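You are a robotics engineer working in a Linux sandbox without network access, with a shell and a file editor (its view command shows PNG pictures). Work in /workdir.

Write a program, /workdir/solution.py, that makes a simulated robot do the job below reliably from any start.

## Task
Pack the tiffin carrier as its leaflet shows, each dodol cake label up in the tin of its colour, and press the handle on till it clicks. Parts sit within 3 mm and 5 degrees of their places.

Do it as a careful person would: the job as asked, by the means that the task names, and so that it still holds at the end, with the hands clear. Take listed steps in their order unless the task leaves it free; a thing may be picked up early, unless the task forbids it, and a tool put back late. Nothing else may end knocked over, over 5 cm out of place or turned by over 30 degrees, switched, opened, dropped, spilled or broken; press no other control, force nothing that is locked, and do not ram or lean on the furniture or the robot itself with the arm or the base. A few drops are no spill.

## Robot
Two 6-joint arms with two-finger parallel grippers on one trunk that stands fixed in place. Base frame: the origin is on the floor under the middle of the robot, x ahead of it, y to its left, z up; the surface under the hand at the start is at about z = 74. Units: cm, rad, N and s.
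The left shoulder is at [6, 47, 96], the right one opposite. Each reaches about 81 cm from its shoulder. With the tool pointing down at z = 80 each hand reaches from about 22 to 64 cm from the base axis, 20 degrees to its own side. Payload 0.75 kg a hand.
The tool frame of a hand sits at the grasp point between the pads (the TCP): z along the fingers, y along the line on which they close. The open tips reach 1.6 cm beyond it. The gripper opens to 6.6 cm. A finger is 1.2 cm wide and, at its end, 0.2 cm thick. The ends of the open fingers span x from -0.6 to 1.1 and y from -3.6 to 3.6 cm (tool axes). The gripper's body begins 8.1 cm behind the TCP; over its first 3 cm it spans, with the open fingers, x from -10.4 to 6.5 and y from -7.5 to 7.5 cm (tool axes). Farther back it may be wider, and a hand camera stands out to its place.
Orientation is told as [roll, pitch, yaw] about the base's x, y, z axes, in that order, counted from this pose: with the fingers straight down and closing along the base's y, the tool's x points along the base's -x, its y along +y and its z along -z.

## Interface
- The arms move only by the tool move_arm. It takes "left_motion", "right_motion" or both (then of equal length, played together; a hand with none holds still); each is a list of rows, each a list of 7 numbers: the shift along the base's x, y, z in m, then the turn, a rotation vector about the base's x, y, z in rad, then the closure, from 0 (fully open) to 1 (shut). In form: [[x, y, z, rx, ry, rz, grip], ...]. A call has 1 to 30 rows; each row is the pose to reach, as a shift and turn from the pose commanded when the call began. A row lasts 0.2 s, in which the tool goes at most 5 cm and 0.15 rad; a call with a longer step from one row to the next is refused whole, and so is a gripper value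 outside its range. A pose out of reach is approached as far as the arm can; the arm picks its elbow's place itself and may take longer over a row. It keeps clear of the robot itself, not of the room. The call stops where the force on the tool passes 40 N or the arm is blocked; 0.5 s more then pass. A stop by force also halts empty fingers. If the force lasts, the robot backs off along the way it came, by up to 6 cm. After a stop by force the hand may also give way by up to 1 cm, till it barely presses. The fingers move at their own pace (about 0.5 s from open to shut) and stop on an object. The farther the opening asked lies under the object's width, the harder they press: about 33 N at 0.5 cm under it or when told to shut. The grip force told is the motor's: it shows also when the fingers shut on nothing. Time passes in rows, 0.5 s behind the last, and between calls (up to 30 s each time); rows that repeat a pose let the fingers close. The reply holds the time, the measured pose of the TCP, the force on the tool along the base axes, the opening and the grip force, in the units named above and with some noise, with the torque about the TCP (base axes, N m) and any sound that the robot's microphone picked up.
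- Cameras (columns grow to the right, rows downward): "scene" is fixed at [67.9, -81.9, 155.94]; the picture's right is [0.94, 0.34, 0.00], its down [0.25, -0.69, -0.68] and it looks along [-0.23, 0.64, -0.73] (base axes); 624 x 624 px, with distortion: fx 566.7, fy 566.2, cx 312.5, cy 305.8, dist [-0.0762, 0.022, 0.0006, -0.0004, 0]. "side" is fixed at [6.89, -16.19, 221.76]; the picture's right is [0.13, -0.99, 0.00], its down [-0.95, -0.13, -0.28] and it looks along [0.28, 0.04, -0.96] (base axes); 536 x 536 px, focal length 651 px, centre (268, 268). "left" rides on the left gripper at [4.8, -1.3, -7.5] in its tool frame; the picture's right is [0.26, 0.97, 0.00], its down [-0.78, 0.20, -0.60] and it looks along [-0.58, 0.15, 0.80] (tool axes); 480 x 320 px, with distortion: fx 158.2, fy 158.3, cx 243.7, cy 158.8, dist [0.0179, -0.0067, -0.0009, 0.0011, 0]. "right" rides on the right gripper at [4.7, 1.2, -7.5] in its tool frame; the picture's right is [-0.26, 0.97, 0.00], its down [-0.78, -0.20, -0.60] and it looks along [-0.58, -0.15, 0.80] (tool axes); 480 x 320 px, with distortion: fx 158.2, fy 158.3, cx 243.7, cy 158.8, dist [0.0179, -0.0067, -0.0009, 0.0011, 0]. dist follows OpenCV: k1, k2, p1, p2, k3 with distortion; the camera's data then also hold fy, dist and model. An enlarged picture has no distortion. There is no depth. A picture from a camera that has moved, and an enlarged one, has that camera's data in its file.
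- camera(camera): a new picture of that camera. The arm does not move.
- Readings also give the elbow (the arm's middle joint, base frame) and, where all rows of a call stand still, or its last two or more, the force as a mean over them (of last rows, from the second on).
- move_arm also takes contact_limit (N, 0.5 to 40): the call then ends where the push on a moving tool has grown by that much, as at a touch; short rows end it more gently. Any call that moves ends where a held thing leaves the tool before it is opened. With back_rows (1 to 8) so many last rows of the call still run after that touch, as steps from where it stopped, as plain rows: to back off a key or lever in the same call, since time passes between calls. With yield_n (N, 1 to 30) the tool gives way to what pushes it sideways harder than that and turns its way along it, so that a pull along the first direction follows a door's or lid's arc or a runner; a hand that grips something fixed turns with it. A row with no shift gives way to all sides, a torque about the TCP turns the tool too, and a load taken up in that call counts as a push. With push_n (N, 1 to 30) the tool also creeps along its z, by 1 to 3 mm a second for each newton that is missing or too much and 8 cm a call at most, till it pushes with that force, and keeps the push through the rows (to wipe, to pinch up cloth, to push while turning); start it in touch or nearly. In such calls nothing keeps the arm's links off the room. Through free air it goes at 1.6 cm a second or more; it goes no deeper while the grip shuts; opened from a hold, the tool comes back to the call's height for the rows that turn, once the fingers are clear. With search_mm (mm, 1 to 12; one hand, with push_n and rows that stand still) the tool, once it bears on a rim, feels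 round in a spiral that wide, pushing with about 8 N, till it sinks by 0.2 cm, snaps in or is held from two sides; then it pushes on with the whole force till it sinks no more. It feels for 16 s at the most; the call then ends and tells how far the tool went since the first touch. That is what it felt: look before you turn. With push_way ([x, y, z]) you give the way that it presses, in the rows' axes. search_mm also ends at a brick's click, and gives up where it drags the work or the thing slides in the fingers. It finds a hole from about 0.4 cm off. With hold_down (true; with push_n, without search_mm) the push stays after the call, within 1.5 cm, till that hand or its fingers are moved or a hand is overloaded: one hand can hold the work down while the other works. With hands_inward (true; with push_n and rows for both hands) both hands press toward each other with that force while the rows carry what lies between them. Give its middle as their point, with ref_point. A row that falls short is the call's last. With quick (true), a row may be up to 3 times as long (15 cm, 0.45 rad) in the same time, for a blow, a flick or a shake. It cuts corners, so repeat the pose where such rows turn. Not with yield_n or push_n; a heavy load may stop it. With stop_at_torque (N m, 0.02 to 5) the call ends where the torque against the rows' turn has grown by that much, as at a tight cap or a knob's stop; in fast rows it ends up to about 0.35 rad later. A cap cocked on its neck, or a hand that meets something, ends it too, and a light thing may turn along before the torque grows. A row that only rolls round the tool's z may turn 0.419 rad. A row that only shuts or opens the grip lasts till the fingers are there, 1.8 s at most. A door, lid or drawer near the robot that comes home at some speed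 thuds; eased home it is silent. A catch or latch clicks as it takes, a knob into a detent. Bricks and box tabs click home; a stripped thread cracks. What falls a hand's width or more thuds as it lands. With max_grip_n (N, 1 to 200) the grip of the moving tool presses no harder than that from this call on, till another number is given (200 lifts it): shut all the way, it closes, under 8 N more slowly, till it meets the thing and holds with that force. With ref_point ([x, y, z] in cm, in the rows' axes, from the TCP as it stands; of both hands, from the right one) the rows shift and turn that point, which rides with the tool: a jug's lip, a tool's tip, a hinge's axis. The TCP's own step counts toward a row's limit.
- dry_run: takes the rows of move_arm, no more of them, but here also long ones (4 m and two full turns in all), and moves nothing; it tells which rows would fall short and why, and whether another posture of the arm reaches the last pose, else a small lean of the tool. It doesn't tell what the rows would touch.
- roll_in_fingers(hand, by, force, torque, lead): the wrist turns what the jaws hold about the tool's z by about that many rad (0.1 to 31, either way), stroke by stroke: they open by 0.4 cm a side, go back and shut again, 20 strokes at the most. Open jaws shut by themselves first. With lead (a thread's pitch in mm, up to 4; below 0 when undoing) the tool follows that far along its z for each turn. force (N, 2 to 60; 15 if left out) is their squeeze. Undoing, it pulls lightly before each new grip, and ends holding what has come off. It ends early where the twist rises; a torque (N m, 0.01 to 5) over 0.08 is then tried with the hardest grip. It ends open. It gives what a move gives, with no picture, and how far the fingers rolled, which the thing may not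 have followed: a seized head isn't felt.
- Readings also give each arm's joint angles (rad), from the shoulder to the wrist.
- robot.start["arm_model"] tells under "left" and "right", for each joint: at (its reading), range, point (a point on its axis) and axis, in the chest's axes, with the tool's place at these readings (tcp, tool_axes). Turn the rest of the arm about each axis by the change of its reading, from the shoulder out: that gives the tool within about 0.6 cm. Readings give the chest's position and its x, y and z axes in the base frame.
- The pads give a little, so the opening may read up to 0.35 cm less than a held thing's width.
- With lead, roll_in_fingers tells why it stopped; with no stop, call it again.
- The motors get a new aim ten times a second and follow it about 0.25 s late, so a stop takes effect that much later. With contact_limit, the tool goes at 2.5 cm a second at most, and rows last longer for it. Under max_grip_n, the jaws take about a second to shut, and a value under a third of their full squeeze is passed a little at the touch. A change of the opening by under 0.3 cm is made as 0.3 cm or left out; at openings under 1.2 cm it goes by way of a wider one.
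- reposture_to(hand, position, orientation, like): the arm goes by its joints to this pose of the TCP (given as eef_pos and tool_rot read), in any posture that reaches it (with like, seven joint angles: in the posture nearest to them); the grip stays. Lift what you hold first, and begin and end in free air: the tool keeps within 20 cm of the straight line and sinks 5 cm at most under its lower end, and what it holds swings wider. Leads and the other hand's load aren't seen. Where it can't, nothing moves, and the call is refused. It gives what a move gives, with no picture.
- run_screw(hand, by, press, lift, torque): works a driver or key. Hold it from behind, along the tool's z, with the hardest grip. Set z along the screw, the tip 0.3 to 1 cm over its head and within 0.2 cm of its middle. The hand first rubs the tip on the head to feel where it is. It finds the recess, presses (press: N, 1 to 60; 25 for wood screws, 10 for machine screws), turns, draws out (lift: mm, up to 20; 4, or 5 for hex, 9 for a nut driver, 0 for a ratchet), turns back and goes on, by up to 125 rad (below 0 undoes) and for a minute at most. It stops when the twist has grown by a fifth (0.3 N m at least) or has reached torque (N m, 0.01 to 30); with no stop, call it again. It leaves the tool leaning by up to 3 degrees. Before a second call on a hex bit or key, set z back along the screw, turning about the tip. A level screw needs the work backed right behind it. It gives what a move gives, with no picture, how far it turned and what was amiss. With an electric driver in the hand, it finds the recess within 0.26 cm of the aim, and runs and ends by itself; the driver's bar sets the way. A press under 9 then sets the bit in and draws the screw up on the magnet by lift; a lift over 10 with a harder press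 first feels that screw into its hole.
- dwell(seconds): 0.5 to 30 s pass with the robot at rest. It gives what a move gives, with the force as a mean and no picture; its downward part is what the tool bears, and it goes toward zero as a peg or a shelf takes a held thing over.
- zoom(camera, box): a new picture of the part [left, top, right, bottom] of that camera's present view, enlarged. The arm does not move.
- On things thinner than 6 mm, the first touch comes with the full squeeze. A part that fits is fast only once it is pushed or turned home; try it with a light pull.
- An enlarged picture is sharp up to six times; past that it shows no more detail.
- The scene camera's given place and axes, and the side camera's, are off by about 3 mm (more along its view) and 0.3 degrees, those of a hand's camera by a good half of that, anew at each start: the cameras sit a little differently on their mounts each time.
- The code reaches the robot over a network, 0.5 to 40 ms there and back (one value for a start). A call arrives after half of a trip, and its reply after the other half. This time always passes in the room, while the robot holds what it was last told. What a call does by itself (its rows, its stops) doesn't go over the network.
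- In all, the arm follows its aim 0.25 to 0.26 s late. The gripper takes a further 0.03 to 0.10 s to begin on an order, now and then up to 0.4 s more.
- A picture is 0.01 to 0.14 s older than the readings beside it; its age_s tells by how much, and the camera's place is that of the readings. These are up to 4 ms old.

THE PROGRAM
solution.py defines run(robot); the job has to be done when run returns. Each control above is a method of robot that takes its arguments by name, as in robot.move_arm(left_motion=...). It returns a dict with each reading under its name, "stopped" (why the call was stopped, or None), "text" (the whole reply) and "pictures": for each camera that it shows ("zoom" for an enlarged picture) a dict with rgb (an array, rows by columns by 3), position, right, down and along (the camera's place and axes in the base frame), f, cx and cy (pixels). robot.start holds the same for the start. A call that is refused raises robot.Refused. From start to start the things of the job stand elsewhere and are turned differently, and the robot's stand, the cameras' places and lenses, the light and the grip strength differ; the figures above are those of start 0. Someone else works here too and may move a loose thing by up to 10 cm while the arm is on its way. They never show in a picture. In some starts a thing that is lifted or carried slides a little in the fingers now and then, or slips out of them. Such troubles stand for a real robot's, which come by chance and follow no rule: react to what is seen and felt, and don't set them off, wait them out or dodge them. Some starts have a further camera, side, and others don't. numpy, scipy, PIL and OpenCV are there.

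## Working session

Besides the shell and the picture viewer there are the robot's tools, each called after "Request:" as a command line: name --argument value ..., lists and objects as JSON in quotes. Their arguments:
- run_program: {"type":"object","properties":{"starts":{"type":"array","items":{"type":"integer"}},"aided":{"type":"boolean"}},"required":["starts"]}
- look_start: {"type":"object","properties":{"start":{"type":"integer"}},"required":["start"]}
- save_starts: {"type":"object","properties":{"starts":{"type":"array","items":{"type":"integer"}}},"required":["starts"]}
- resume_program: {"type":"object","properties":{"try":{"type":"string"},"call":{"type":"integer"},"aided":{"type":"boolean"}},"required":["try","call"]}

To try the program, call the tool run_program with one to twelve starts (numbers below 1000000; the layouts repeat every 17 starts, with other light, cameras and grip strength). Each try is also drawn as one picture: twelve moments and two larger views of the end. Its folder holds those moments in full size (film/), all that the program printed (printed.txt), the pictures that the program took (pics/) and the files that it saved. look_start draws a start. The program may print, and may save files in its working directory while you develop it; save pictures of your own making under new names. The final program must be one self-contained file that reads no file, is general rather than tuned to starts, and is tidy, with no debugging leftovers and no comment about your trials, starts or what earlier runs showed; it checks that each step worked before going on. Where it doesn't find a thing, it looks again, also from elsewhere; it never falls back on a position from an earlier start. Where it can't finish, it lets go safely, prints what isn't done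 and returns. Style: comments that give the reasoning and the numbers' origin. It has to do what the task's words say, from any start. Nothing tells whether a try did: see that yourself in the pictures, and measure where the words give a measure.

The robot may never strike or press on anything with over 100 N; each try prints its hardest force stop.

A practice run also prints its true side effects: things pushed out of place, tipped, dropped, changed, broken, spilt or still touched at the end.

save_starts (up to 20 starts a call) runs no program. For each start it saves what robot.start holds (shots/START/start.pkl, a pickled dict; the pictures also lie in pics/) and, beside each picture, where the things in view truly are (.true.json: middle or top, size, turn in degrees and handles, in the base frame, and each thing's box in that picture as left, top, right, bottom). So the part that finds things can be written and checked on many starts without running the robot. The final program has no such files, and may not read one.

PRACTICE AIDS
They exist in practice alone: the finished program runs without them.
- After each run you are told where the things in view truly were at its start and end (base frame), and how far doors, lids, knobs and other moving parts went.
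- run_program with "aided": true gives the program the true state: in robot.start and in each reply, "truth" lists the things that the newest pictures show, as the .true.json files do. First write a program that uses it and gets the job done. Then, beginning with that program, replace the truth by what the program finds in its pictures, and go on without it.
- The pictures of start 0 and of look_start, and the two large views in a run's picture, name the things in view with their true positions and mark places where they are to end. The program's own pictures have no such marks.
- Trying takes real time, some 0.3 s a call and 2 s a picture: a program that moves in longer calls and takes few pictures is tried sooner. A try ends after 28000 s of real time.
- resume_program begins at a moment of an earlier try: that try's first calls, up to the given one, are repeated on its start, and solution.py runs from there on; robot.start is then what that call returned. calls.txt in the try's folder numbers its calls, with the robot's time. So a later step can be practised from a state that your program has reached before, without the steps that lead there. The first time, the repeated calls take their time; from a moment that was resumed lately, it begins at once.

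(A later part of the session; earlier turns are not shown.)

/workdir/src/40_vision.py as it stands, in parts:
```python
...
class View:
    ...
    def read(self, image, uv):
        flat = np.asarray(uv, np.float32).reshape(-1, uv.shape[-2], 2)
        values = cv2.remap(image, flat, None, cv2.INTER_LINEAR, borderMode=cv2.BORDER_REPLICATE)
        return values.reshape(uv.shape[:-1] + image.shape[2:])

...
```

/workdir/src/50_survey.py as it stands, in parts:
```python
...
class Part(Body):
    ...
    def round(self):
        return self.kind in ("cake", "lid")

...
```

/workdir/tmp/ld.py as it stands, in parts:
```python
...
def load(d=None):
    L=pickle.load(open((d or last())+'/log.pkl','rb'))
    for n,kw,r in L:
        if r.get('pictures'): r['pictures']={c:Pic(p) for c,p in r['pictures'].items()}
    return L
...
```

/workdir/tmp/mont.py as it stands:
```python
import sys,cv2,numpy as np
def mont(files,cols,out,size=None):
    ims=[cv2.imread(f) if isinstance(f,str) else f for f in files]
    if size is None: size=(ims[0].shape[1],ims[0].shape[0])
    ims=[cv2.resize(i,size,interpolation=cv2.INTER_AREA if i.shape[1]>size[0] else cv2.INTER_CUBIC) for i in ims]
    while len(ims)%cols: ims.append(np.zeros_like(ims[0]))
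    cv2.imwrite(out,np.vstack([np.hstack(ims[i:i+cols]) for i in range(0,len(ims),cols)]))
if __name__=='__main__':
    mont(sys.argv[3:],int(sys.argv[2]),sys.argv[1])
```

Request:
run_program --starts '[101,103,104,105,106,107,108,109]' --aided true

```text
start 101: the program ran to its end; ended at 708 s after 430 calls; force stops 0; side effects: none; picture: runs/013_start101/film.png
truly, at the start (base frame, cm): green tiffin tin middle [49.8, -7.9, 83.9], turned -104.0 degrees; green dodol cake middle [33.5, -48.3, 76.1], turned 51.0 degrees; yellow tiffin tin middle [72.1, 29.0, 76.2], turned -158.0 degrees; yellow dodol cake middle [32.6, -17.9, 75.3], turned 146.0 degrees; red tiffin tin middle [35.1, 33.8, 77.0], turned 178.0 degrees; red dodol cake middle [35.7, -33.4, 76.1], turned -38.0 degrees; purple tiffin tin middle [44.3, 8.0, 76.9], turned -168.0 degrees; purple dodol cake middle [54.4, -22.2, 75.8], turned -134.0 degrees; tiffin lid middle [46.8, -40.9, 76.2], turned -90.0 degrees; tiffin handle middle [63.1, -34.8, 75.7], turned -153.0 degrees; tiffin cake board middle [47.3, -36.4, 74.4], turned -90.0 degrees; tiffin tin board middle [45.0, 22.1, 74.4], turned -82.0 degrees
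truly, at the end (base frame, cm): green tiffin tin middle [55.0, -32.1, 84.7], turned -165.0 degrees; green dodol cake middle [54.8, -31.9, 76.5], turned 29.0 degrees; yellow tiffin tin middle [55.1, -32.0, 81.0], turned 14.0 degrees; yellow dodol cake middle [55.1, -32.0, 80.5], turned 75.0 degrees; red tiffin tin middle [42.2, -8.3, 76.2], turned 99.0 degrees; red dodol cake middle [35.4, -33.4, 76.1], turned -38.0 degrees; purple tiffin tin middle [44.3, 8.0, 76.9], turned -168.0 degrees; purple dodol cake middle [52.2, -18.6, 75.3], turned 45.0 degrees; tiffin lid middle [43.6, -44.8, 76.2], turned -105.0 degrees; tiffin handle middle [41.1, -20.0, 75.3], turned -87.0 degrees
Setback: the right arm fell 12 cm short.
Setback: the right arm fell 24 cm short.
Packed the green cake.
Packed the yellow tin.
Packed the yellow cake.
Setback: the left arm fell 4 cm short.
Setback: the right arm fell 7 cm short.
Setback: the right arm fell 7 cm short.
Setback: the right arm fell 7 cm short.
Setback: the right arm fell 7 cm short.
Not done: the red tin is not packed.
Not done: the red cake is not packed.
Not done: the purple tin is not packed.
Not done: the purple cake is not packed.
Not done: the lid is not packed.
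Not done: the handle is not packed.

start 103: the program ran to its end; ended at 1038 s after 685 calls; force stops 0; side effects: none; picture: runs/013_start103/film.png
truly, at the start (base frame, cm): green tiffin tin middle [44.5, -2.0, 83.9], turned -90.0 degrees; green dodol cake middle [28.6, -43.6, 76.1], turned -33.0 degrees; yellow tiffin tin middle [55.0, 35.6, 77.0], turned -178.0 degrees; yellow dodol cake middle [29.7, -7.7, 75.3], turned 176.0 degrees; red tiffin tin middle [37.4, 34.5, 77.0], turned -8.0 degrees; red dodol cake middle [44.1, -22.1, 76.1], turned -77.0 degrees; purple tiffin tin middle [53.9, 16.3, 77.0], turned -149.0 degrees; purple dodol cake middle [30.0, 2.1, 75.3], turned -23.0 degrees; tiffin lid middle [51.6, -37.4, 76.2], turned -166.0 degrees; tiffin handle middle [56.8, -10.3, 75.0], turned 127.0 degrees; tiffin tin board middle [44.1, 25.6, 74.4], turned -89.0 degrees; tiffin cake board middle [41.6, -32.0, 74.4], turned -90.0 degrees
truly, at the end (base frame, cm): green tiffin tin middle [49.2, -34.3, 84.7], turned -149.0 degrees; green dodol cake middle [48.8, -34.2, 76.5], turned -60.0 degrees; yellow tiffin tin middle [49.2, -34.3, 81.0], turned 30.0 degrees; yellow dodol cake middle [49.2, -34.4, 80.5], turned 112.0 degrees; red tiffin tin middle [49.2, -34.3, 85.0], turned 31.0 degrees; red dodol cake middle [48.9, -34.1, 84.5], turned -121.0 degrees; purple tiffin tin middle [49.1, -34.3, 89.0], turned -150.0 degrees; purple dodol cake middle [49.0, -34.4, 88.5], turned -61.0 degrees; tiffin lid middle [49.1, -34.3, 92.0], turned -163.0 degrees; tiffin handle middle [49.1, -34.3, 96.1], turned -149.0 degrees; tiffin cake board middle [41.6, -32.0, 74.4], turned -90.0 degrees; stirrer pan middle [63.0,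 -61.5, 77.6], turned -90.0 degrees
Packed the green cake.
Packed the yellow tin.
Packed the yellow cake.
Setback: the right hand's camera does not show the red tin where it was.
Packed the red tin.
Packed the red cake.
Packed the purple tin.
Packed the purple cake.
Packed the lid.
Setback: the right arm fell 10 cm short.
Setback: the right arm fell 5 cm short.
Setback: the right arm fell 5 cm short.
Setback: the right arm fell 5 cm short.
Setback: the right arm fell 5 cm short.
Not done: the hands are not parked, as the right arm fell 47 cm short.
Not done: the handle is not packed.

start 104: the program ran to its end; ended at 1184 s after 738 calls; force stops 2, the hardest at 40 N; side effects: none; picture: runs/013_start104/film.png
truly, at the start (base frame, cm): green tiffin tin middle [55.6, -7.6, 83.9], turned -77.0 degrees; green dodol cake middle [39.0, -52.8, 75.8], turned 112.0 degrees; yellow tiffin tin middle [56.5, 32.1, 77.0], turned -90.0 degrees; yellow dodol cake middle [54.2, -19.3, 75.3], turned -12.0 degrees; red tiffin tin middle [40.8, 28.9, 77.0], turned 87.0 degrees; red dodol cake middle [62.8, -35.9, 76.1], turned 15.0 degrees; purple tiffin tin middle [40.6, 2.3, 76.2], turned -11.0 degrees; purple dodol cake middle [40.1, -40.8, 76.1], turned 96.0 degrees; tiffin lid middle [52.1, -52.1, 76.0], turned -167.0 degrees; tiffin handle middle [42.4, -15.6, 75.0], turned -87.0 degrees; tiffin tin board middle [53.1, 24.0, 74.4], turned -90.0 degrees
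truly, at the end (base frame, cm): green tiffin tin middle [54.1, -35.1, 84.7], turned 16.0 degrees; green dodol cake middle [53.9, -35.1, 76.5], turned 133.0 degrees; yellow tiffin tin middle [54.0, -35.2, 81.0], turned 16.0 degrees; yellow dodol cake middle [53.9, -34.9, 80.5], turned -61.0 degrees; red tiffin tin middle [54.1, -35.2, 85.0], turned -164.0 degrees; red dodol cake middle [54.0, -35.2, 84.5], turned -17.0 degrees; purple tiffin tin middle [54.0, -35.2, 89.0], turned 17.0 degrees; purple dodol cake middle [54.0, -35.3, 88.5], turned 118.0 degrees; tiffin lid middle [54.0, -35.2, 92.0], turned -150.0 degrees; tiffin handle middle [54.0, -35.1, 96.1], turned -164.0 degrees
Setback: the right arm stopped in row 7 (right hand): the held thing left the tool; the commanded pose is now the measured one.
Packed the green cake.
Setback: the left arm stopped in row 4 (left hand): the force on the tool passed its limit at 40 N (the readings are from after the stop); the commanded pose is now the measured one.
Setback: the left arm stopped in row 3 (left hand): the force on the tool passed its limit at 40 N (the readings are from after the stop); the commanded pose is now the measured one.
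Packed the yellow tin.
Packed the yellow cake.
Packed the red tin.
Packed the red cake.
Packed the purple tin.
Packed the purple cake.
Packed the lid.
Setback: the right arm fell 10 cm short.
Setback: the right arm fell 5 cm short.
Setback: the right arm fell 5 cm short.
Setback: the right arm fell 5 cm short.
Setback: the right arm fell 5 cm short.
Not done: the handle is not packed.

start 105: the program ran to its end; ended at 1411 s after 965 calls; force stops 0; side effects: none; picture: runs/013_start105/film.png
truly, at the start (base frame, cm): green tiffin tin middle [52.1, 2.9, 83.9], turned -106.0 degrees; green dodol cake middle [37.3, -41.7, 75.7], turned 145.0 degrees; yellow tiffin tin middle [60.5, 41.7, 77.0], turned -44.0 degrees; yellow dodol cake middle [34.9, -6.5, 75.3], turned -146.0 degrees; red tiffin tin middle [41.9, 45.3, 76.8], turned -179.0 degrees; red dodol cake middle [35.5, -31.6, 76.1], turned -28.0 degrees; purple tiffin tin middle [35.7, 4.9, 76.2], turned -179.0 degrees; purple dodol cake middle [63.1, -34.7, 76.0], turned -76.0 degrees; tiffin lid middle [50.9, -39.1, 76.2], turned 88.0 degrees; tiffin handle middle [60.2, -22.1, 75.8], turned -31.0 degrees; tiffin cake board middle [47.9, -27.3, 74.4], turned -92.0 degrees; tiffin tin board middle [48.2, 30.2, 74.4], turned -91.0 degrees
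truly, at the end (base frame, cm): green tiffin tin middle [49.1, -22.4, 84.7], turned -130.0 degrees; green dodol cake middle [48.8, -22.5, 76.5], turned 115.0 degrees; yellow tiffin tin middle [49.1, -22.4, 81.0], turned -130.0 degrees; yellow dodol cake middle [48.9, -22.5, 80.5], turned -56.0 degrees; red tiffin tin middle [49.0, -22.3, 85.0], turned -130.0 degrees; red dodol cake middle [48.8, -22.5, 84.5], turned -5.0 degrees; purple tiffin tin middle [49.0, -22.3, 89.0], turned -130.0 degrees; purple dodol cake middle [48.9, -22.4, 88.5], turned -77.0 degrees; tiffin lid middle [49.1, -22.4, 92.0], turned 106.0 degrees; tiffin handle middle [49.1, -22.4, 95.9], turned 50.0 degrees
Setback: the right hand's camera does not show the yellow cake where it was.
Packed the green cake.
Packed the yellow tin.
Packed the yellow cake.
Packed the red tin.
Packed the red cake.
Packed the purple tin.
Packed the purple cake.
Packed the lid.
Packed the handle.

start 106: the program ran to its end; ended at 1033 s after 676 calls; force stops 1, the hardest at 40 N; side effects: none; picture: runs/013_start106/film.png
truly, at the start (base frame, cm): green tiffin tin middle [49.3, 0.7, 83.9], turned -79.0 degrees; green dodol cake middle [57.0, -27.5, 76.1], turned 55.0 degrees; yellow tiffin tin middle [59.4, 30.3, 77.0], turned -76.0 degrees; yellow dodol cake middle [31.6, -23.2, 75.9], turned -171.0 degrees; red tiffin tin middle [35.4, 34.3, 77.0], turned 90.0 degrees; red dodol cake middle [45.5, -18.6, 76.1], turned -105.0 degrees; purple tiffin tin middle [36.0, 12.6, 76.2], turned -98.0 degrees; purple dodol cake middle [34.8, -1.1, 75.3], turned -102.0 degrees; tiffin lid middle [45.2, -38.1, 76.2], turned -119.0 degrees; tiffin handle middle [58.8, -14.3, 75.7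], turned -157.0 degrees; tiffin tin board middle [46.6, 33.5, 74.4], turned -90.0 degrees; tiffin cake board middle [47.1, -26.2, 74.4], turned -95.0 degrees
truly, at the end (base frame, cm): green tiffin tin middle [48.0, -23.8, 84.7], turned -137.0 degrees; green dodol cake middle [48.0, -23.8, 76.5], turned 41.0 degrees; yellow tiffin tin middle [47.9, -23.8, 81.0], turned -137.0 degrees; yellow dodol cake middle [47.9, -23.9, 80.5], turned 141.0 degrees; red tiffin tin middle [48.0, -23.8, 85.0], turned 43.0 degrees; red dodol cake middle [47.9, -23.8, 84.5], turned -95.0 degrees; purple tiffin tin middle [48.0, -23.9, 89.0], turned 44.0 degrees; purple dodol cake middle [48.0, -23.9, 88.5], turned -138.0 degrees; tiffin lid middle [47.9, -23.9, 92.0], turned -105.0 degrees; tiffin handle middle [48.0, -23.8, 96.1], turned -137.0 degrees
Setback: the right arm stopped in row 6 (right hand): the held thing left the tool; the commanded pose is now the measured one.
Setback: the right arm stopped in row 3 (right hand): the force on the tool passed its limit at 40 N (the readings are from after the stop); the commanded pose is now the measured one.
Packed the green cake.
Packed the yellow tin.
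Packed the yellow cake.
Packed the red tin.
Packed the red cake.
Packed the purple tin.
Packed the purple cake.
Packed the lid.
Setback: the right arm fell 8 cm short.
Setback: the right arm fell 5 cm short.
Setback: the right arm fell 5 cm short.
Setback: the right arm fell 5 cm short.
Setback: the right arm fell 5 cm short.
Not done: the handle is not packed.

start 107: the program ran to its end; ended at 1460 s after 1006 calls; force stops 0; side effects: none; picture: runs/013_start107/film.png
truly, at the start (base frame, cm): green tiffin tin middle [45.5, -2.3, 83.9], turned -103.0 degrees; green dodol cake middle [32.5, -51.9, 75.3], turned 149.0 degrees; yellow tiffin tin middle [47.2, 37.1, 77.0], turned 142.0 degrees; yellow dodol cake middle [57.3, -5.7, 75.3], turned -174.0 degrees; red tiffin tin middle [32.3, 31.9, 77.0], turned -90.0 degrees; red dodol cake middle [36.4, -23.2, 76.1], turned 24.0 degrees; purple tiffin tin middle [38.1, 15.5, 77.0], turned 58.0 degrees; purple dodol cake middle [45.4, -28.1, 76.1], turned 17.0 degrees; tiffin lid middle [40.3, -38.1, 76.2], turned -99.0 degrees; tiffin handle middle [56.0, -36.5, 75.7], turned -80.0 degrees; tiffin tin board middle [41.5, 26.4, 74.4], turned -90.0 degrees; tiffin cake board middle [41.5, -33.7, 74.4], turned -99.0 degrees
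truly, at the end (base frame, cm): green tiffin tin middle [38.6, -14.2, 83.9], turned 166.0 degrees; green dodol cake middle [38.7, -14.0, 75.7], turned 41.0 degrees; yellow tiffin tin middle [38.6, -14.2, 80.2], turned -14.0 degrees; yellow dodol cake middle [38.7, -14.1, 79.7], turned -29.0 degrees; red tiffin tin middle [38.5, -14.2, 84.2], turned -14.0 degrees; purple tiffin tin middle [38.6, -14.2, 88.2], turned -14.0 degrees; purple dodol cake middle [38.3, -14.2, 87.7], turned 6.0 degrees; tiffin lid middle [38.6, -14.1, 91.2], turned -78.0 degrees; tiffin handle middle [56.0, -36.5, 75.7], turned -80.0 degrees; tiffin tin board middle [41.5, 26.4, 74.4], turned -90.0 degrees
Setback: the right arm stopped in row 6 (right hand): the held thing left the tool; the commanded pose is now the measured one.
Packed the green cake.
Setback: the left arm stopped in row 6 (left hand): the held thing left the tool; the commanded pose is now the measured one.
Packed the yellow tin.
Packed the yellow cake.
Setback: the hands' cameras lost sight of the red tin.
Packed the red tin.
Packed the red cake.
Packed the purple tin.
Packed the purple cake.
Packed the lid.
Setback: the right hand's camera does not show the handle where it was.
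Setback: neither hand has a way to move the handle.
Setback: neither hand has a way to move the handle.
Setback: the right hand's camera does not show the handle where it was.
Setback: neither hand has a way to move the handle.
Not done: the handle is not packed.

start 108: the program ran to its end; ended at 1119 s after 700 calls; force stops 0; side effects: none; picture: runs/013_start108/film.png
truly, at the start (base frame, cm): green tiffin tin middle [42.3, 6.3, 83.9], turned -74.0 degrees; green dodol cake middle [30.9, -20.8, 76.1], turned 103.0 degrees; yellow tiffin tin middle [58.4, 11.3, 76.2], turned -86.0 degrees; yellow dodol cake middle [56.5, -12.8, 76.0], turned 11.0 degrees; red tiffin tin middle [34.0, 44.1, 77.0], turned -99.0 degrees; red dodol cake middle [31.1, -9.0, 75.8], turned -84.0 degrees; purple tiffin tin middle [53.6, 37.8, 77.0], turned -83.0 degrees; purple dodol cake middle [30.1, 11.3, 75.3], turned -19.0 degrees; tiffin lid middle [33.1, -34.9, 76.2], turned 81.0 degrees; tiffin handle middle [51.5, -30.6, 75.8], turned 12.0 degrees; tiffin tin board middle [42.2, 37.1, 74.4], turned -99.0 degrees; tiffin cake board middle [43.7, -24.4, 74.4], turned -96.0 degrees
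truly, at the end (base frame, cm): green tiffin tin middle [44.4, -26.7, 84.7], turned -125.0 degrees; green dodol cake middle [44.5, -26.7, 76.5], turned 74.0 degrees; yellow tiffin tin middle [44.4, -26.7, 81.0], turned -125.0 degrees; yellow dodol cake middle [44.5, -26.6, 80.5], turned -42.0 degrees; red tiffin tin middle [44.3, -26.7, 85.0], turned -124.0 degrees; red dodol cake middle [44.4, -26.6, 84.5], turned -124.0 degrees; purple tiffin tin middle [44.4, -26.7, 89.0], turned -124.0 degrees; purple dodol cake middle [44.4, -26.8, 88.5], turned -55.0 degrees; tiffin lid middle [44.4, -26.7, 92.0], turned 122.0 degrees; tiffin handle middle [44.4, -26.7, 95.9], turned 56.0 degrees
Setback: the right arm fell 4 cm short.
Packed the green cake.
Setback: the right hand's camera does not show the yellow tin where it was.
Packed the yellow tin.
Packed the yellow cake.
Packed the red tin.
Packed the red cake.
Packed the purple tin.
Packed the purple cake.
Packed the lid.
Setback: the right arm has no clear way.
Packed the handle.
Not done: the handle lies 7 mm beside and -0 mm over its place, tilted by 8 degrees.

start 109: the program ran to its end; ended at 974 s after 651 calls; force stops 0; side effects: none; picture: runs/013_start109/film.png
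truly, at the start (base frame, cm): green tiffin tin middle [44.5, -7.0, 83.9], turned -90.0 degrees; green dodol cake middle [48.6, -28.8, 76.1], turned -107.0 degrees; yellow tiffin tin middle [54.1, 33.5, 77.0], turned -16.0 degrees; yellow dodol cake middle [32.6, -35.5, 76.1], turned 131.0 degrees; red tiffin tin middle [35.0, 32.0, 77.0], turned -86.0 degrees; red dodol cake middle [57.6, -12.8, 75.3], turned -10.0 degrees; purple tiffin tin middle [33.1, 12.1, 77.0], turned -43.0 degrees; purple dodol cake middle [31.4, -14.3, 75.3], turned 148.0 degrees; tiffin lid middle [46.2, -45.4, 76.2], turned 74.0 degrees; tiffin handle middle [60.2, -43.8, 75.4], turned 110.0 degrees; tiffin tin board middle [42.8, 23.3, 74.4], turned -92.0 degrees
truly, at the end (base frame, cm): green tiffin tin middle [43.9, -14.9, 83.9], turned -131.0 degrees; green dodol cake middle [43.6, -14.8, 75.7], turned -126.0 degrees; yellow tiffin tin middle [43.8, -14.9, 80.2], turned -131.0 degrees; yellow dodol cake middle [43.9, -14.9, 79.7], turned 111.0 degrees; red tiffin tin middle [43.9, -14.9, 84.2], turned 48.0 degrees; red dodol cake middle [43.8, -15.0, 83.7], turned -67.0 degrees; purple tiffin tin middle [44.0, -14.9, 88.2], turned 49.0 degrees; purple dodol cake middle [43.9, -14.9, 87.7], turned 54.0 degrees; tiffin lid middle [44.0, -14.8, 91.2], turned 113.0 degrees; tiffin handle middle [43.9, -14.9, 95.1], turned -131.0 degrees; tiffin tin board middle [42.8, 23.3, 74.4], turned -92.0 degrees
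Packed the green cake.
Packed the yellow tin.
Packed the yellow cake.
Packed the red tin.
Packed the red cake.
Packed the purple tin.
Packed the purple cake.
Packed the lid.
Packed the handle.
Not done: the handle lies 8 mm beside and -1 mm over its place, tilted by 5 degrees.
```

```bash
cd /workdir; python tmp/s.py 013 | awk '!s[substr($0,7,60)]++'
```

```text
101 | 
  8 survey: boards=2 missing=[] ['base vs[-0.6 -1.2 0.8 t0/0 y-0]']
   lid/r 
  33 untracked red tin as red tin 0.22 vs[-1.0 1.2 -0.8 t0/10 y-77]
  33 untracked purple tin as None 0.17 vs[2.2 -3.1 0.9 t10/8 y1]
  33 survey: boards=2 missing=[] ['base vs[-0.7 -1.2 0.8 t0/0 y-0]']
   pc/r 
  47 ## right hand oor: row 6 (row 6: the arm is stretched; short by 0.6 cm and 0.0 rad)
  47 T right arm fell 12 cm short
  57 untracked red tin as None 0.21 vs[-4.0 -3.2 -0.8 t0/10 y2]
  57 untracked purple tin as purple tin 0.22 vs[-0.7 -1.4 1.1 t12/8 y68]
  71 ## right hand oor: row 20 (row 20: the arm is stretched; short by 0.4 cm and 0.087 rad)
  71 T right arm fell 24 cm short
  81 untracked red tin as red tin 0.26 vs[-3.8 -0.9 -0.8 t0/10 y84]
  81 untracked purple tin as purple tin 0.20 vs[-0.7 -1.3 1.1 t12/8 y63]
  81 survey: boards=2 missing=[] ['base vs[-0.6 -1.2 0.8 t0/0 y-0]', 'purple cake vs[-0.7 -1.0 0.8 t0/0 y0]']
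  109 untracked red tin as green tin 0.26 vs[-1.5 0.3 -0.8 t0/10 y-63]
  109 untracked purple tin as None 0.17 vs[-3.5 -2.4 0.7 t6/8 y-0]
  109 survey: boards=2 missing=[] ['base vs[-0.6 -1.2 0.8 t0/0 y-0]', 'purple cake vs[-0.6 -0.9 0.8 t0/0 y0]']
   handle/r 
  133 untracked red tin as red tin 0.25 vs[-4.2 -1.7 -0.8 t0/10 y79]
  133 untracked purple tin as purple tin 0.19 vs[-0.6 -1.4 1.1 t11/8 y64]
   base/r 
  160 untracked red tin as None 0.22 vs[-0.1 4.8 -0.8 t0/10 y89]
  160 untracked purple tin as None 0.16 vs[-0.6 -4.9 0.9 t10/8 y-43]
  160 survey: boards=2 missing=[] ['purple cake vs[-0.6 -0.9 0.8 t0/0 y0]']
  208 NOTE reseat [ 0.42 -0.1 0.05] true[-0.5 0.1 0.0 t0]
  :8<3> 
  233 untracked red tin as red tin 0.21 vs[-0.8 0.8 -0.8 t0/10 y24]
  233 untracked purple tin as None 0.16 vs[1.9 -3.7 1.0 t12/8 y1]
   yt/l 
  258 untracked red tin as red tin 0.20 vs[-0.9 0.7 -0.8 t0/10 y22]
  258 untracked purple tin as None 0.15 vs[1.8 -4.1 0.8 t7/8 y0]
  258 survey: boards=2 missing=[] ['yellow tin vs[-0.6 -1.2 0.8 t0/0 y-3]', 'purple cake vs[-0.6 -0.9 0.8 t0/0 y
   YT:8<1> 
  316 untracked red tin as red tin 0.27 vs[-1.7 -5.2 -0.8 t0/10 y62]
  316 untracked purple tin as yellow tin 0.13 vs[-2.9 -1.0 0.8 t8/8 y-0]
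   YC:7<1> 
  375 untracked red tin as red tin 0.25 vs[-0.1 1.4 -0.8 t0/10 y-81]
  375 untracked purple tin as None 0.16 vs[-2.7 -1.4 0.6 t4/8 y14]
  376 untracked red tin as red tin 0.21 vs[-0.2 1.2 -0.8 t0/10 y-81]
  401 untracked purple tin as None 0.13 vs[-3.2 -1.3 0.9 t11/8 y1]
  417 T left arm fell 4 cm short
  419 ## right hand oor: row 26 (row 26: the arm would meet the other arm; short by 1.2 cm and 0.0 rad)
  419 T right arm fell 7 cm short
  420 ## right hand oor: row 10 (row 10: the arm would meet the other arm; short by 0.9 cm and 0.0 rad)
  423 ## right hand oor: row 15 (row 15: the arm would meet the other arm; short by 1.3 cm and 0.0 rad)
  424 ## stopped in row 6 (right hand): the force on the tool changed by as much as was asked; the commanded pos
   n=430
103 | lid/r rc/r base/r GC 
  136 NOTE reseat [ 0.37 -0.02 0.05] true[-0.1 -0.3 0.0 t0]
  :11<3> yt/l YT:8<1> YC 
  304 NOTE reseat [0.21 0.03 0.02] true[0.0 -0.2 0.0 t0]
  :7<2> rt/l RT 
  346 T right hand's camera does not show the red tin where it was
   RT:6<0> RC:6<3> pt/l PT:5<1> PC:4<1> LID:3<1> handle/r HANDLE 
  670 ## right hand oor: row 3 (row 3: joint 5 at its end (1 is at the shoulder); short by 0.4 cm and 0.0 rad)
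  673 ## right hand oor: row 1 (row 1: joint 5 at its end (1 is at the shoulder); short by 2.1 cm and 0.017 rad)
  673 T right arm fell 10 cm short
  675 T right arm fell 5 cm short
   n=685
104 | rc/r 
  21 T right arm stopped in row 7 (right hand): the held thing left the tool; the commanded pose is now the meas
   rc/r base/r gc/r GC:6<2> yt/l 
  168 ## left hand oor: row 4 (row 4: joint 2 at its end (1 is at the shoulder); short by 0.3 cm and 0.017 rad) 
  168 T left arm stopped in row 4 (left hand): the force on the tool passed its limit at 40 N (the readings are 
  169 ## stops so far: 2, the hardest at 40 N / stopped in row 3 (left hand): the force on the tool passed its l
  169 T left arm stopped in row 3 (left hand): the force on the tool passed its limit at 40 N (the readings are 
  170 ## stops so far: 2, the hardest at 40 N
  293 untracked base as None 0.66 vs[-0.0 -0.1 0.0 t0/0 y-0]
  350 NOTE reseat [ 0.4 -0.13 0.05] true[-0.3 -0.2 0.0 t0]
  :10<3> 
  403 untracked base as None 0.63 vs[-0.1 -0.1 0.0 t0/0 y-1]
  460 untracked base as None 0.65 vs[-0.0 -0.1 0.0 t0/0 y-0]
  587 untracked base as None 0.65 vs[-0.1 -0.1 0.0 t0/0 y0]
  641 untracked base as None 0.64 vs[-0.1 -0.1 0.0 t0/0 y0]
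   LID 
   HANDLE 
  725 ## right hand oor: row 6 (row 6: joint 5 at its end (1 is at the shoulder); short by 0.8 cm and 0.105 rad)
   n=738
105 | yc/r 
  12 T right hand's camera does not show the yellow cake where it was
   yc/r handle/r base/l 
  84 ## left hand oor: row 4 (row 4: joint 2 at its end (1 is at the shoulder); short by 0.5 cm and 0.0 rad)
   base/r handle/l gc/r GC 
  220 NOTE reseat [ 0.16 -0.15 0.06] true[-0.3 -0.1 0.0 t0]
  :7<3> yt/l YT:8<0> YC 
  367 NOTE reseat [0.21 0.02 0.02] true[-0.3 -0.1 0.0 t0]
  :6<3> rt/l RT:6<1> RC 
  510 NOTE reseat [ 0.31 -0.03 0.03] true[-0.4 0.0 0.0 t0]
  535 NOTE reseat [0.39 0.02 0.03] true[-0.5 -0.1 0.0 t0]
  575 NOTE reseat [0.59 0.04 0.02] true[-0.7 0.1 0.0 t0]
  :16<3> PT:5<0> pc/r PC:6<2> LID 
  770 NOTE reseat [0.23 0.39 0.08] true[-0.1 0.1 0.4 t5]
  :5<0> handle/l HANDLE 
  837 ## right hand oor: row 1 (row 1: the arm would meet the other arm; short by 1.2 cm and 0.017 rad)
  930 ## right hand oor: row 3 (row 3: the arm would meet the other arm; short by 0.3 cm and 0.017 rad)
   p12 p16 p20* p25*:10<0> n=965
  5 survey: boards=2 missing=[] ['yellow tin vs[-1.4 -0.4 0.0 t0/0 y-0]']
  29 survey: boards=2 missing=[] ['yellow tin vs[-1.4 -0.4 0.0 t0/0 y-0]', 'handle vs[-1.3 -0.2 0.1 t104/105 y1]
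  42 T right arm stopped in row 6 (right hand): the held thing left the tool; the commanded pose is now the meas
  104 ## stops so far: 1, the hardest at 40 N / stopped in row 3 (right hand): the force on the tool passed its 
  104 T right arm stopped in row 3 (right hand): the force on the tool passed its limit at 40 N (the readings ar
  105 ## stops so far: 1, the hardest at 40 N
  108 survey: boards=2 missing=[] ['base vs[-1.3 -0.2 0.0 t0/0 y-16]', 'yellow tin vs[-1.4 -0.4 0.0 t0/0 y-0]']
  132 survey: boards=2 missing=[] ['yellow tin vs[-1.4 -0.4 0.0 t0/0 y-0]']
  462 survey: boards=2 missing=[] ['base vs[-1.3 -0.2 0.0 t0/0 y-3]']
  660 ## right hand oor: row 2 (row 2: joint 5 at its end (1 is at the shoulder); short by 0.4 cm and 0.0 rad) /
  663 T right arm fell 8 cm short
   n=676
107 | yc/r rc/r base/r GC 
  165 NOTE reseat [ 0.33 -0.06 0.05] true[-0.4 0.3 0.0 t1]
  :11<2> yt/l 
  218 T left arm stopped in row 6 (left hand): the held thing left the tool; the commanded pose is now the measu
   yt/l YT:14<1> YC:12<1> rt/l RT 
  501 T hands' cameras lost sight of the red tin
   RT:7<0> rc/r 
  596 untracked handle as None 0.63 vs[-0.3 0.8 0.8 t111/83 y-0]
  644 NOTE reseat [ 0.44 -0.04 0.02] true[0.1 -0.2 0.0 t0]
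  673 NOTE reseat [0.69 0.01 0.02] true[0.4 -0.4 0.0 t0]
  697 NOTE reseat [ 0.31 -0.02 0.03] true[0.1 -0.2 0.0 t0]
  :14<1> 
   PT:7<0> 
  857 NOTE reseat [0.26 0.07 0.02] true[-0.4 0.0 0.0 t0]
  883 NOTE reseat [0.26 0.06 0.02] true[-0.3 0.1 0.0 t0]
  906 NOTE reseat [ 0.29 -0.03 0.04] true[-0.3 -0.1 0.0 t0]
  :13<3> LID:3<1> handle/r 
  982 T right hand's camera does not show the handle where it was
  987 survey: boards=2 missing=[] ['handle vs[13.1 32.3 -0.8 t92/83 y-57]']
  987 TROUBLE neither hand has a way to move the handle
  990 untracked handle as handle 0.39 vs[13.7 33.9 -0.8 t92/83 y-58]
  993 untracked handle as handle 0.39 vs[13.8 34.0 -0.8 t92/83 y-57]
  994 untracked handle as None 0.57 vs[-0.3 0.6 0.9 t111/83 y0]
  1000 T right hand's camera does not show the handle where it was
  1006 survey: boards=2 missing=[] ['handle vs[13.1 32.3 -0.8 t92/83 y-57]']
  1006 TROUBLE neither hand has a way to move the handle
   n=1006
108 | yc/r handle/r base/r 
  59 T right arm fell 4 cm short
   base/r GC:8<0> yt/l YT 
  175 T right hand's camera does not show the yellow tin where it was
   yt/l YT:8<1> YC:7<1> rt/l RT:6<0> RC:5<1> pt/l PT:5<1> pc/l PC:4<1> LID:3<1> HANDLE 
  670 T right arm has no clear way
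   p12 p16 p20 p25* p30*:3<0> n=700
109 | rc/r base/r GC:6<2> yt/l YT:8<1> YC:6<1> rt/l RT:6<1> RC:7<1> pt/l PT:7<0> PC:6<1> LID:4<1> handle/r HANDLE p12 p16 p20* p25*:4<0> n=651
```

```bash
cd /workdir; cat > tmp/j.py <<'E'
# j.py RUN from to : joints and pose, call by call
exec(open('/workdir/tmp/ld.py').read())
L=[e for e in load('/workdir/runs/'+sys.argv[1]) if e[0]!='tag']
for i in range(int(sys.argv[2]),int(sys.argv[3])+1):
    n,kw,r=L[i]
    if n=='move_arm':
        h='left' if 'left_motion' in kw else 'right';R=np.array(kw[h+'_motion'])
        print(i,h[0],len(R),(R[-1,:3]*100).round(1),np.round(r[h+'_eef_pos'],1),np.round(np.delete(r[h+'_joint angles'],2),2),r[h+'_opening'],np.round(r[h+'_wrist_force']).astype(int))
E
python tmp/j.py 013_start103 666 676 | tr -s ' '; grep -E "^67[0-3] " runs/013_start103/dbg.txt | cut -c1-420;  python tmp/j.py 013_start106 658 664| tr -s ' '
```

```text
667 r 6 [-0.1 0. -1.7] [ 50.6 -35.5 98.9] [-0.09 0.79 1.03 1.04 2.05 -0.5 ] 1.68 [ 3 -1 2]
668 r 3 [0. 0. 0.] [ 50.6 -35.5 98.9] [-0.09 0.79 1.03 1.04 2.05 -0.5 ] 3.38 [2 1 0]
669 r 5 [ 1. -1.8 1. ] [ 51.4 -37. 99.5] [-0.11 0.83 0.94 1.05 2.1 -0.46] 3.38 [-13 3 0]
670 r 6 [ 2.3 -4.1 1.7] [ 52.9 -39.6 100.5] [-0.16 0.92 0.73 1.1 2.19 -0.36] 3.38 [-16 3 -1]
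673 r 17 [-3.5 5.7 8.2] [ 53. -39.6 100.6] [-0.16 0.92 0.73 1.11 2.19 -0.35] 3.38 [15 -3 -2]
674 r 4 [ 1.5 -2.7 0.2] [ 53. -39.7 100.6] [-0.16 0.92 0.73 1.11 2.19 -0.35] 3.38 [-3 1 -4]
675 r 6 [ 1. -3.9 2.5] [ 53. -39.9 100.8] [-0.16 0.92 0.73 1.12 2.2 -0.35] 3.38 [ 4 -1 -2]
676 r 5 [ 1.4 -2.5 -0.1] [ 53.1 -40.2 100.8] [-0.17 0.92 0.72 1.12 2.19 -0.35] 3.38 [-2 -1 -1]
670   ## right hand out of reach, approached as far as the arm can: row 3 (row 3: joint 5 at its end (1 is at the shoulder); short by 0.4 cm and 0.0 rad)
672    watch [57 51 57 48] 1 dt=0.14 rel[0.14 -0.04 -0.09 t0/0 y-0]
672   released [0.09 0.11 0.  ] true[-0.1 0.0 0.2 t0]
672   travel right n=15 least=3.3 ends=2.5 top=107 to [ 48.6 -34.4 107.3]
673   ## right hand out of reach, approached as far as the arm can: row 1 (row 1: joint 5 at its end (1 is at the shoulder); short by 2.1 cm and 0.017 rad)
673 TROUBLE the right arm fell 10 cm short
658 r 3 [0. 0. 0.] [ 48.8 -24.7 98.3] [ 0.16 0.88 0.86 1.06 2.06 -0.35] 3.36 [4 1 1]
659 r 5 [ 1.4 -1.5 1. ] [ 50. -26.2 99.2] [ 0.13 0.93 0.73 1.08 2.12 -0.3 ] 3.36 [-15 0 -1]
660 r 6 [ 2.1 -3.6 2.6] [ 51.4 -27.8 99.9] [ 0.1 1.02 0.55 1.13 2.19 -0.2 ] 3.36 [-5 0 1]
663 r 17 [-3.2 4.4 7.3] [ 51.1 -27.7 100.8] [ 0.1 0.99 0.57 1.14 2.19 -0.18] 3.36 [18 3 -1]
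664 r 4 [ 1.2 -2.3 0. ] [ 51.1 -27.7 100.8] [ 0.1 0.99 0.57 1.14 2.19 -0.18] 3.36 [-4 0 -4]
```

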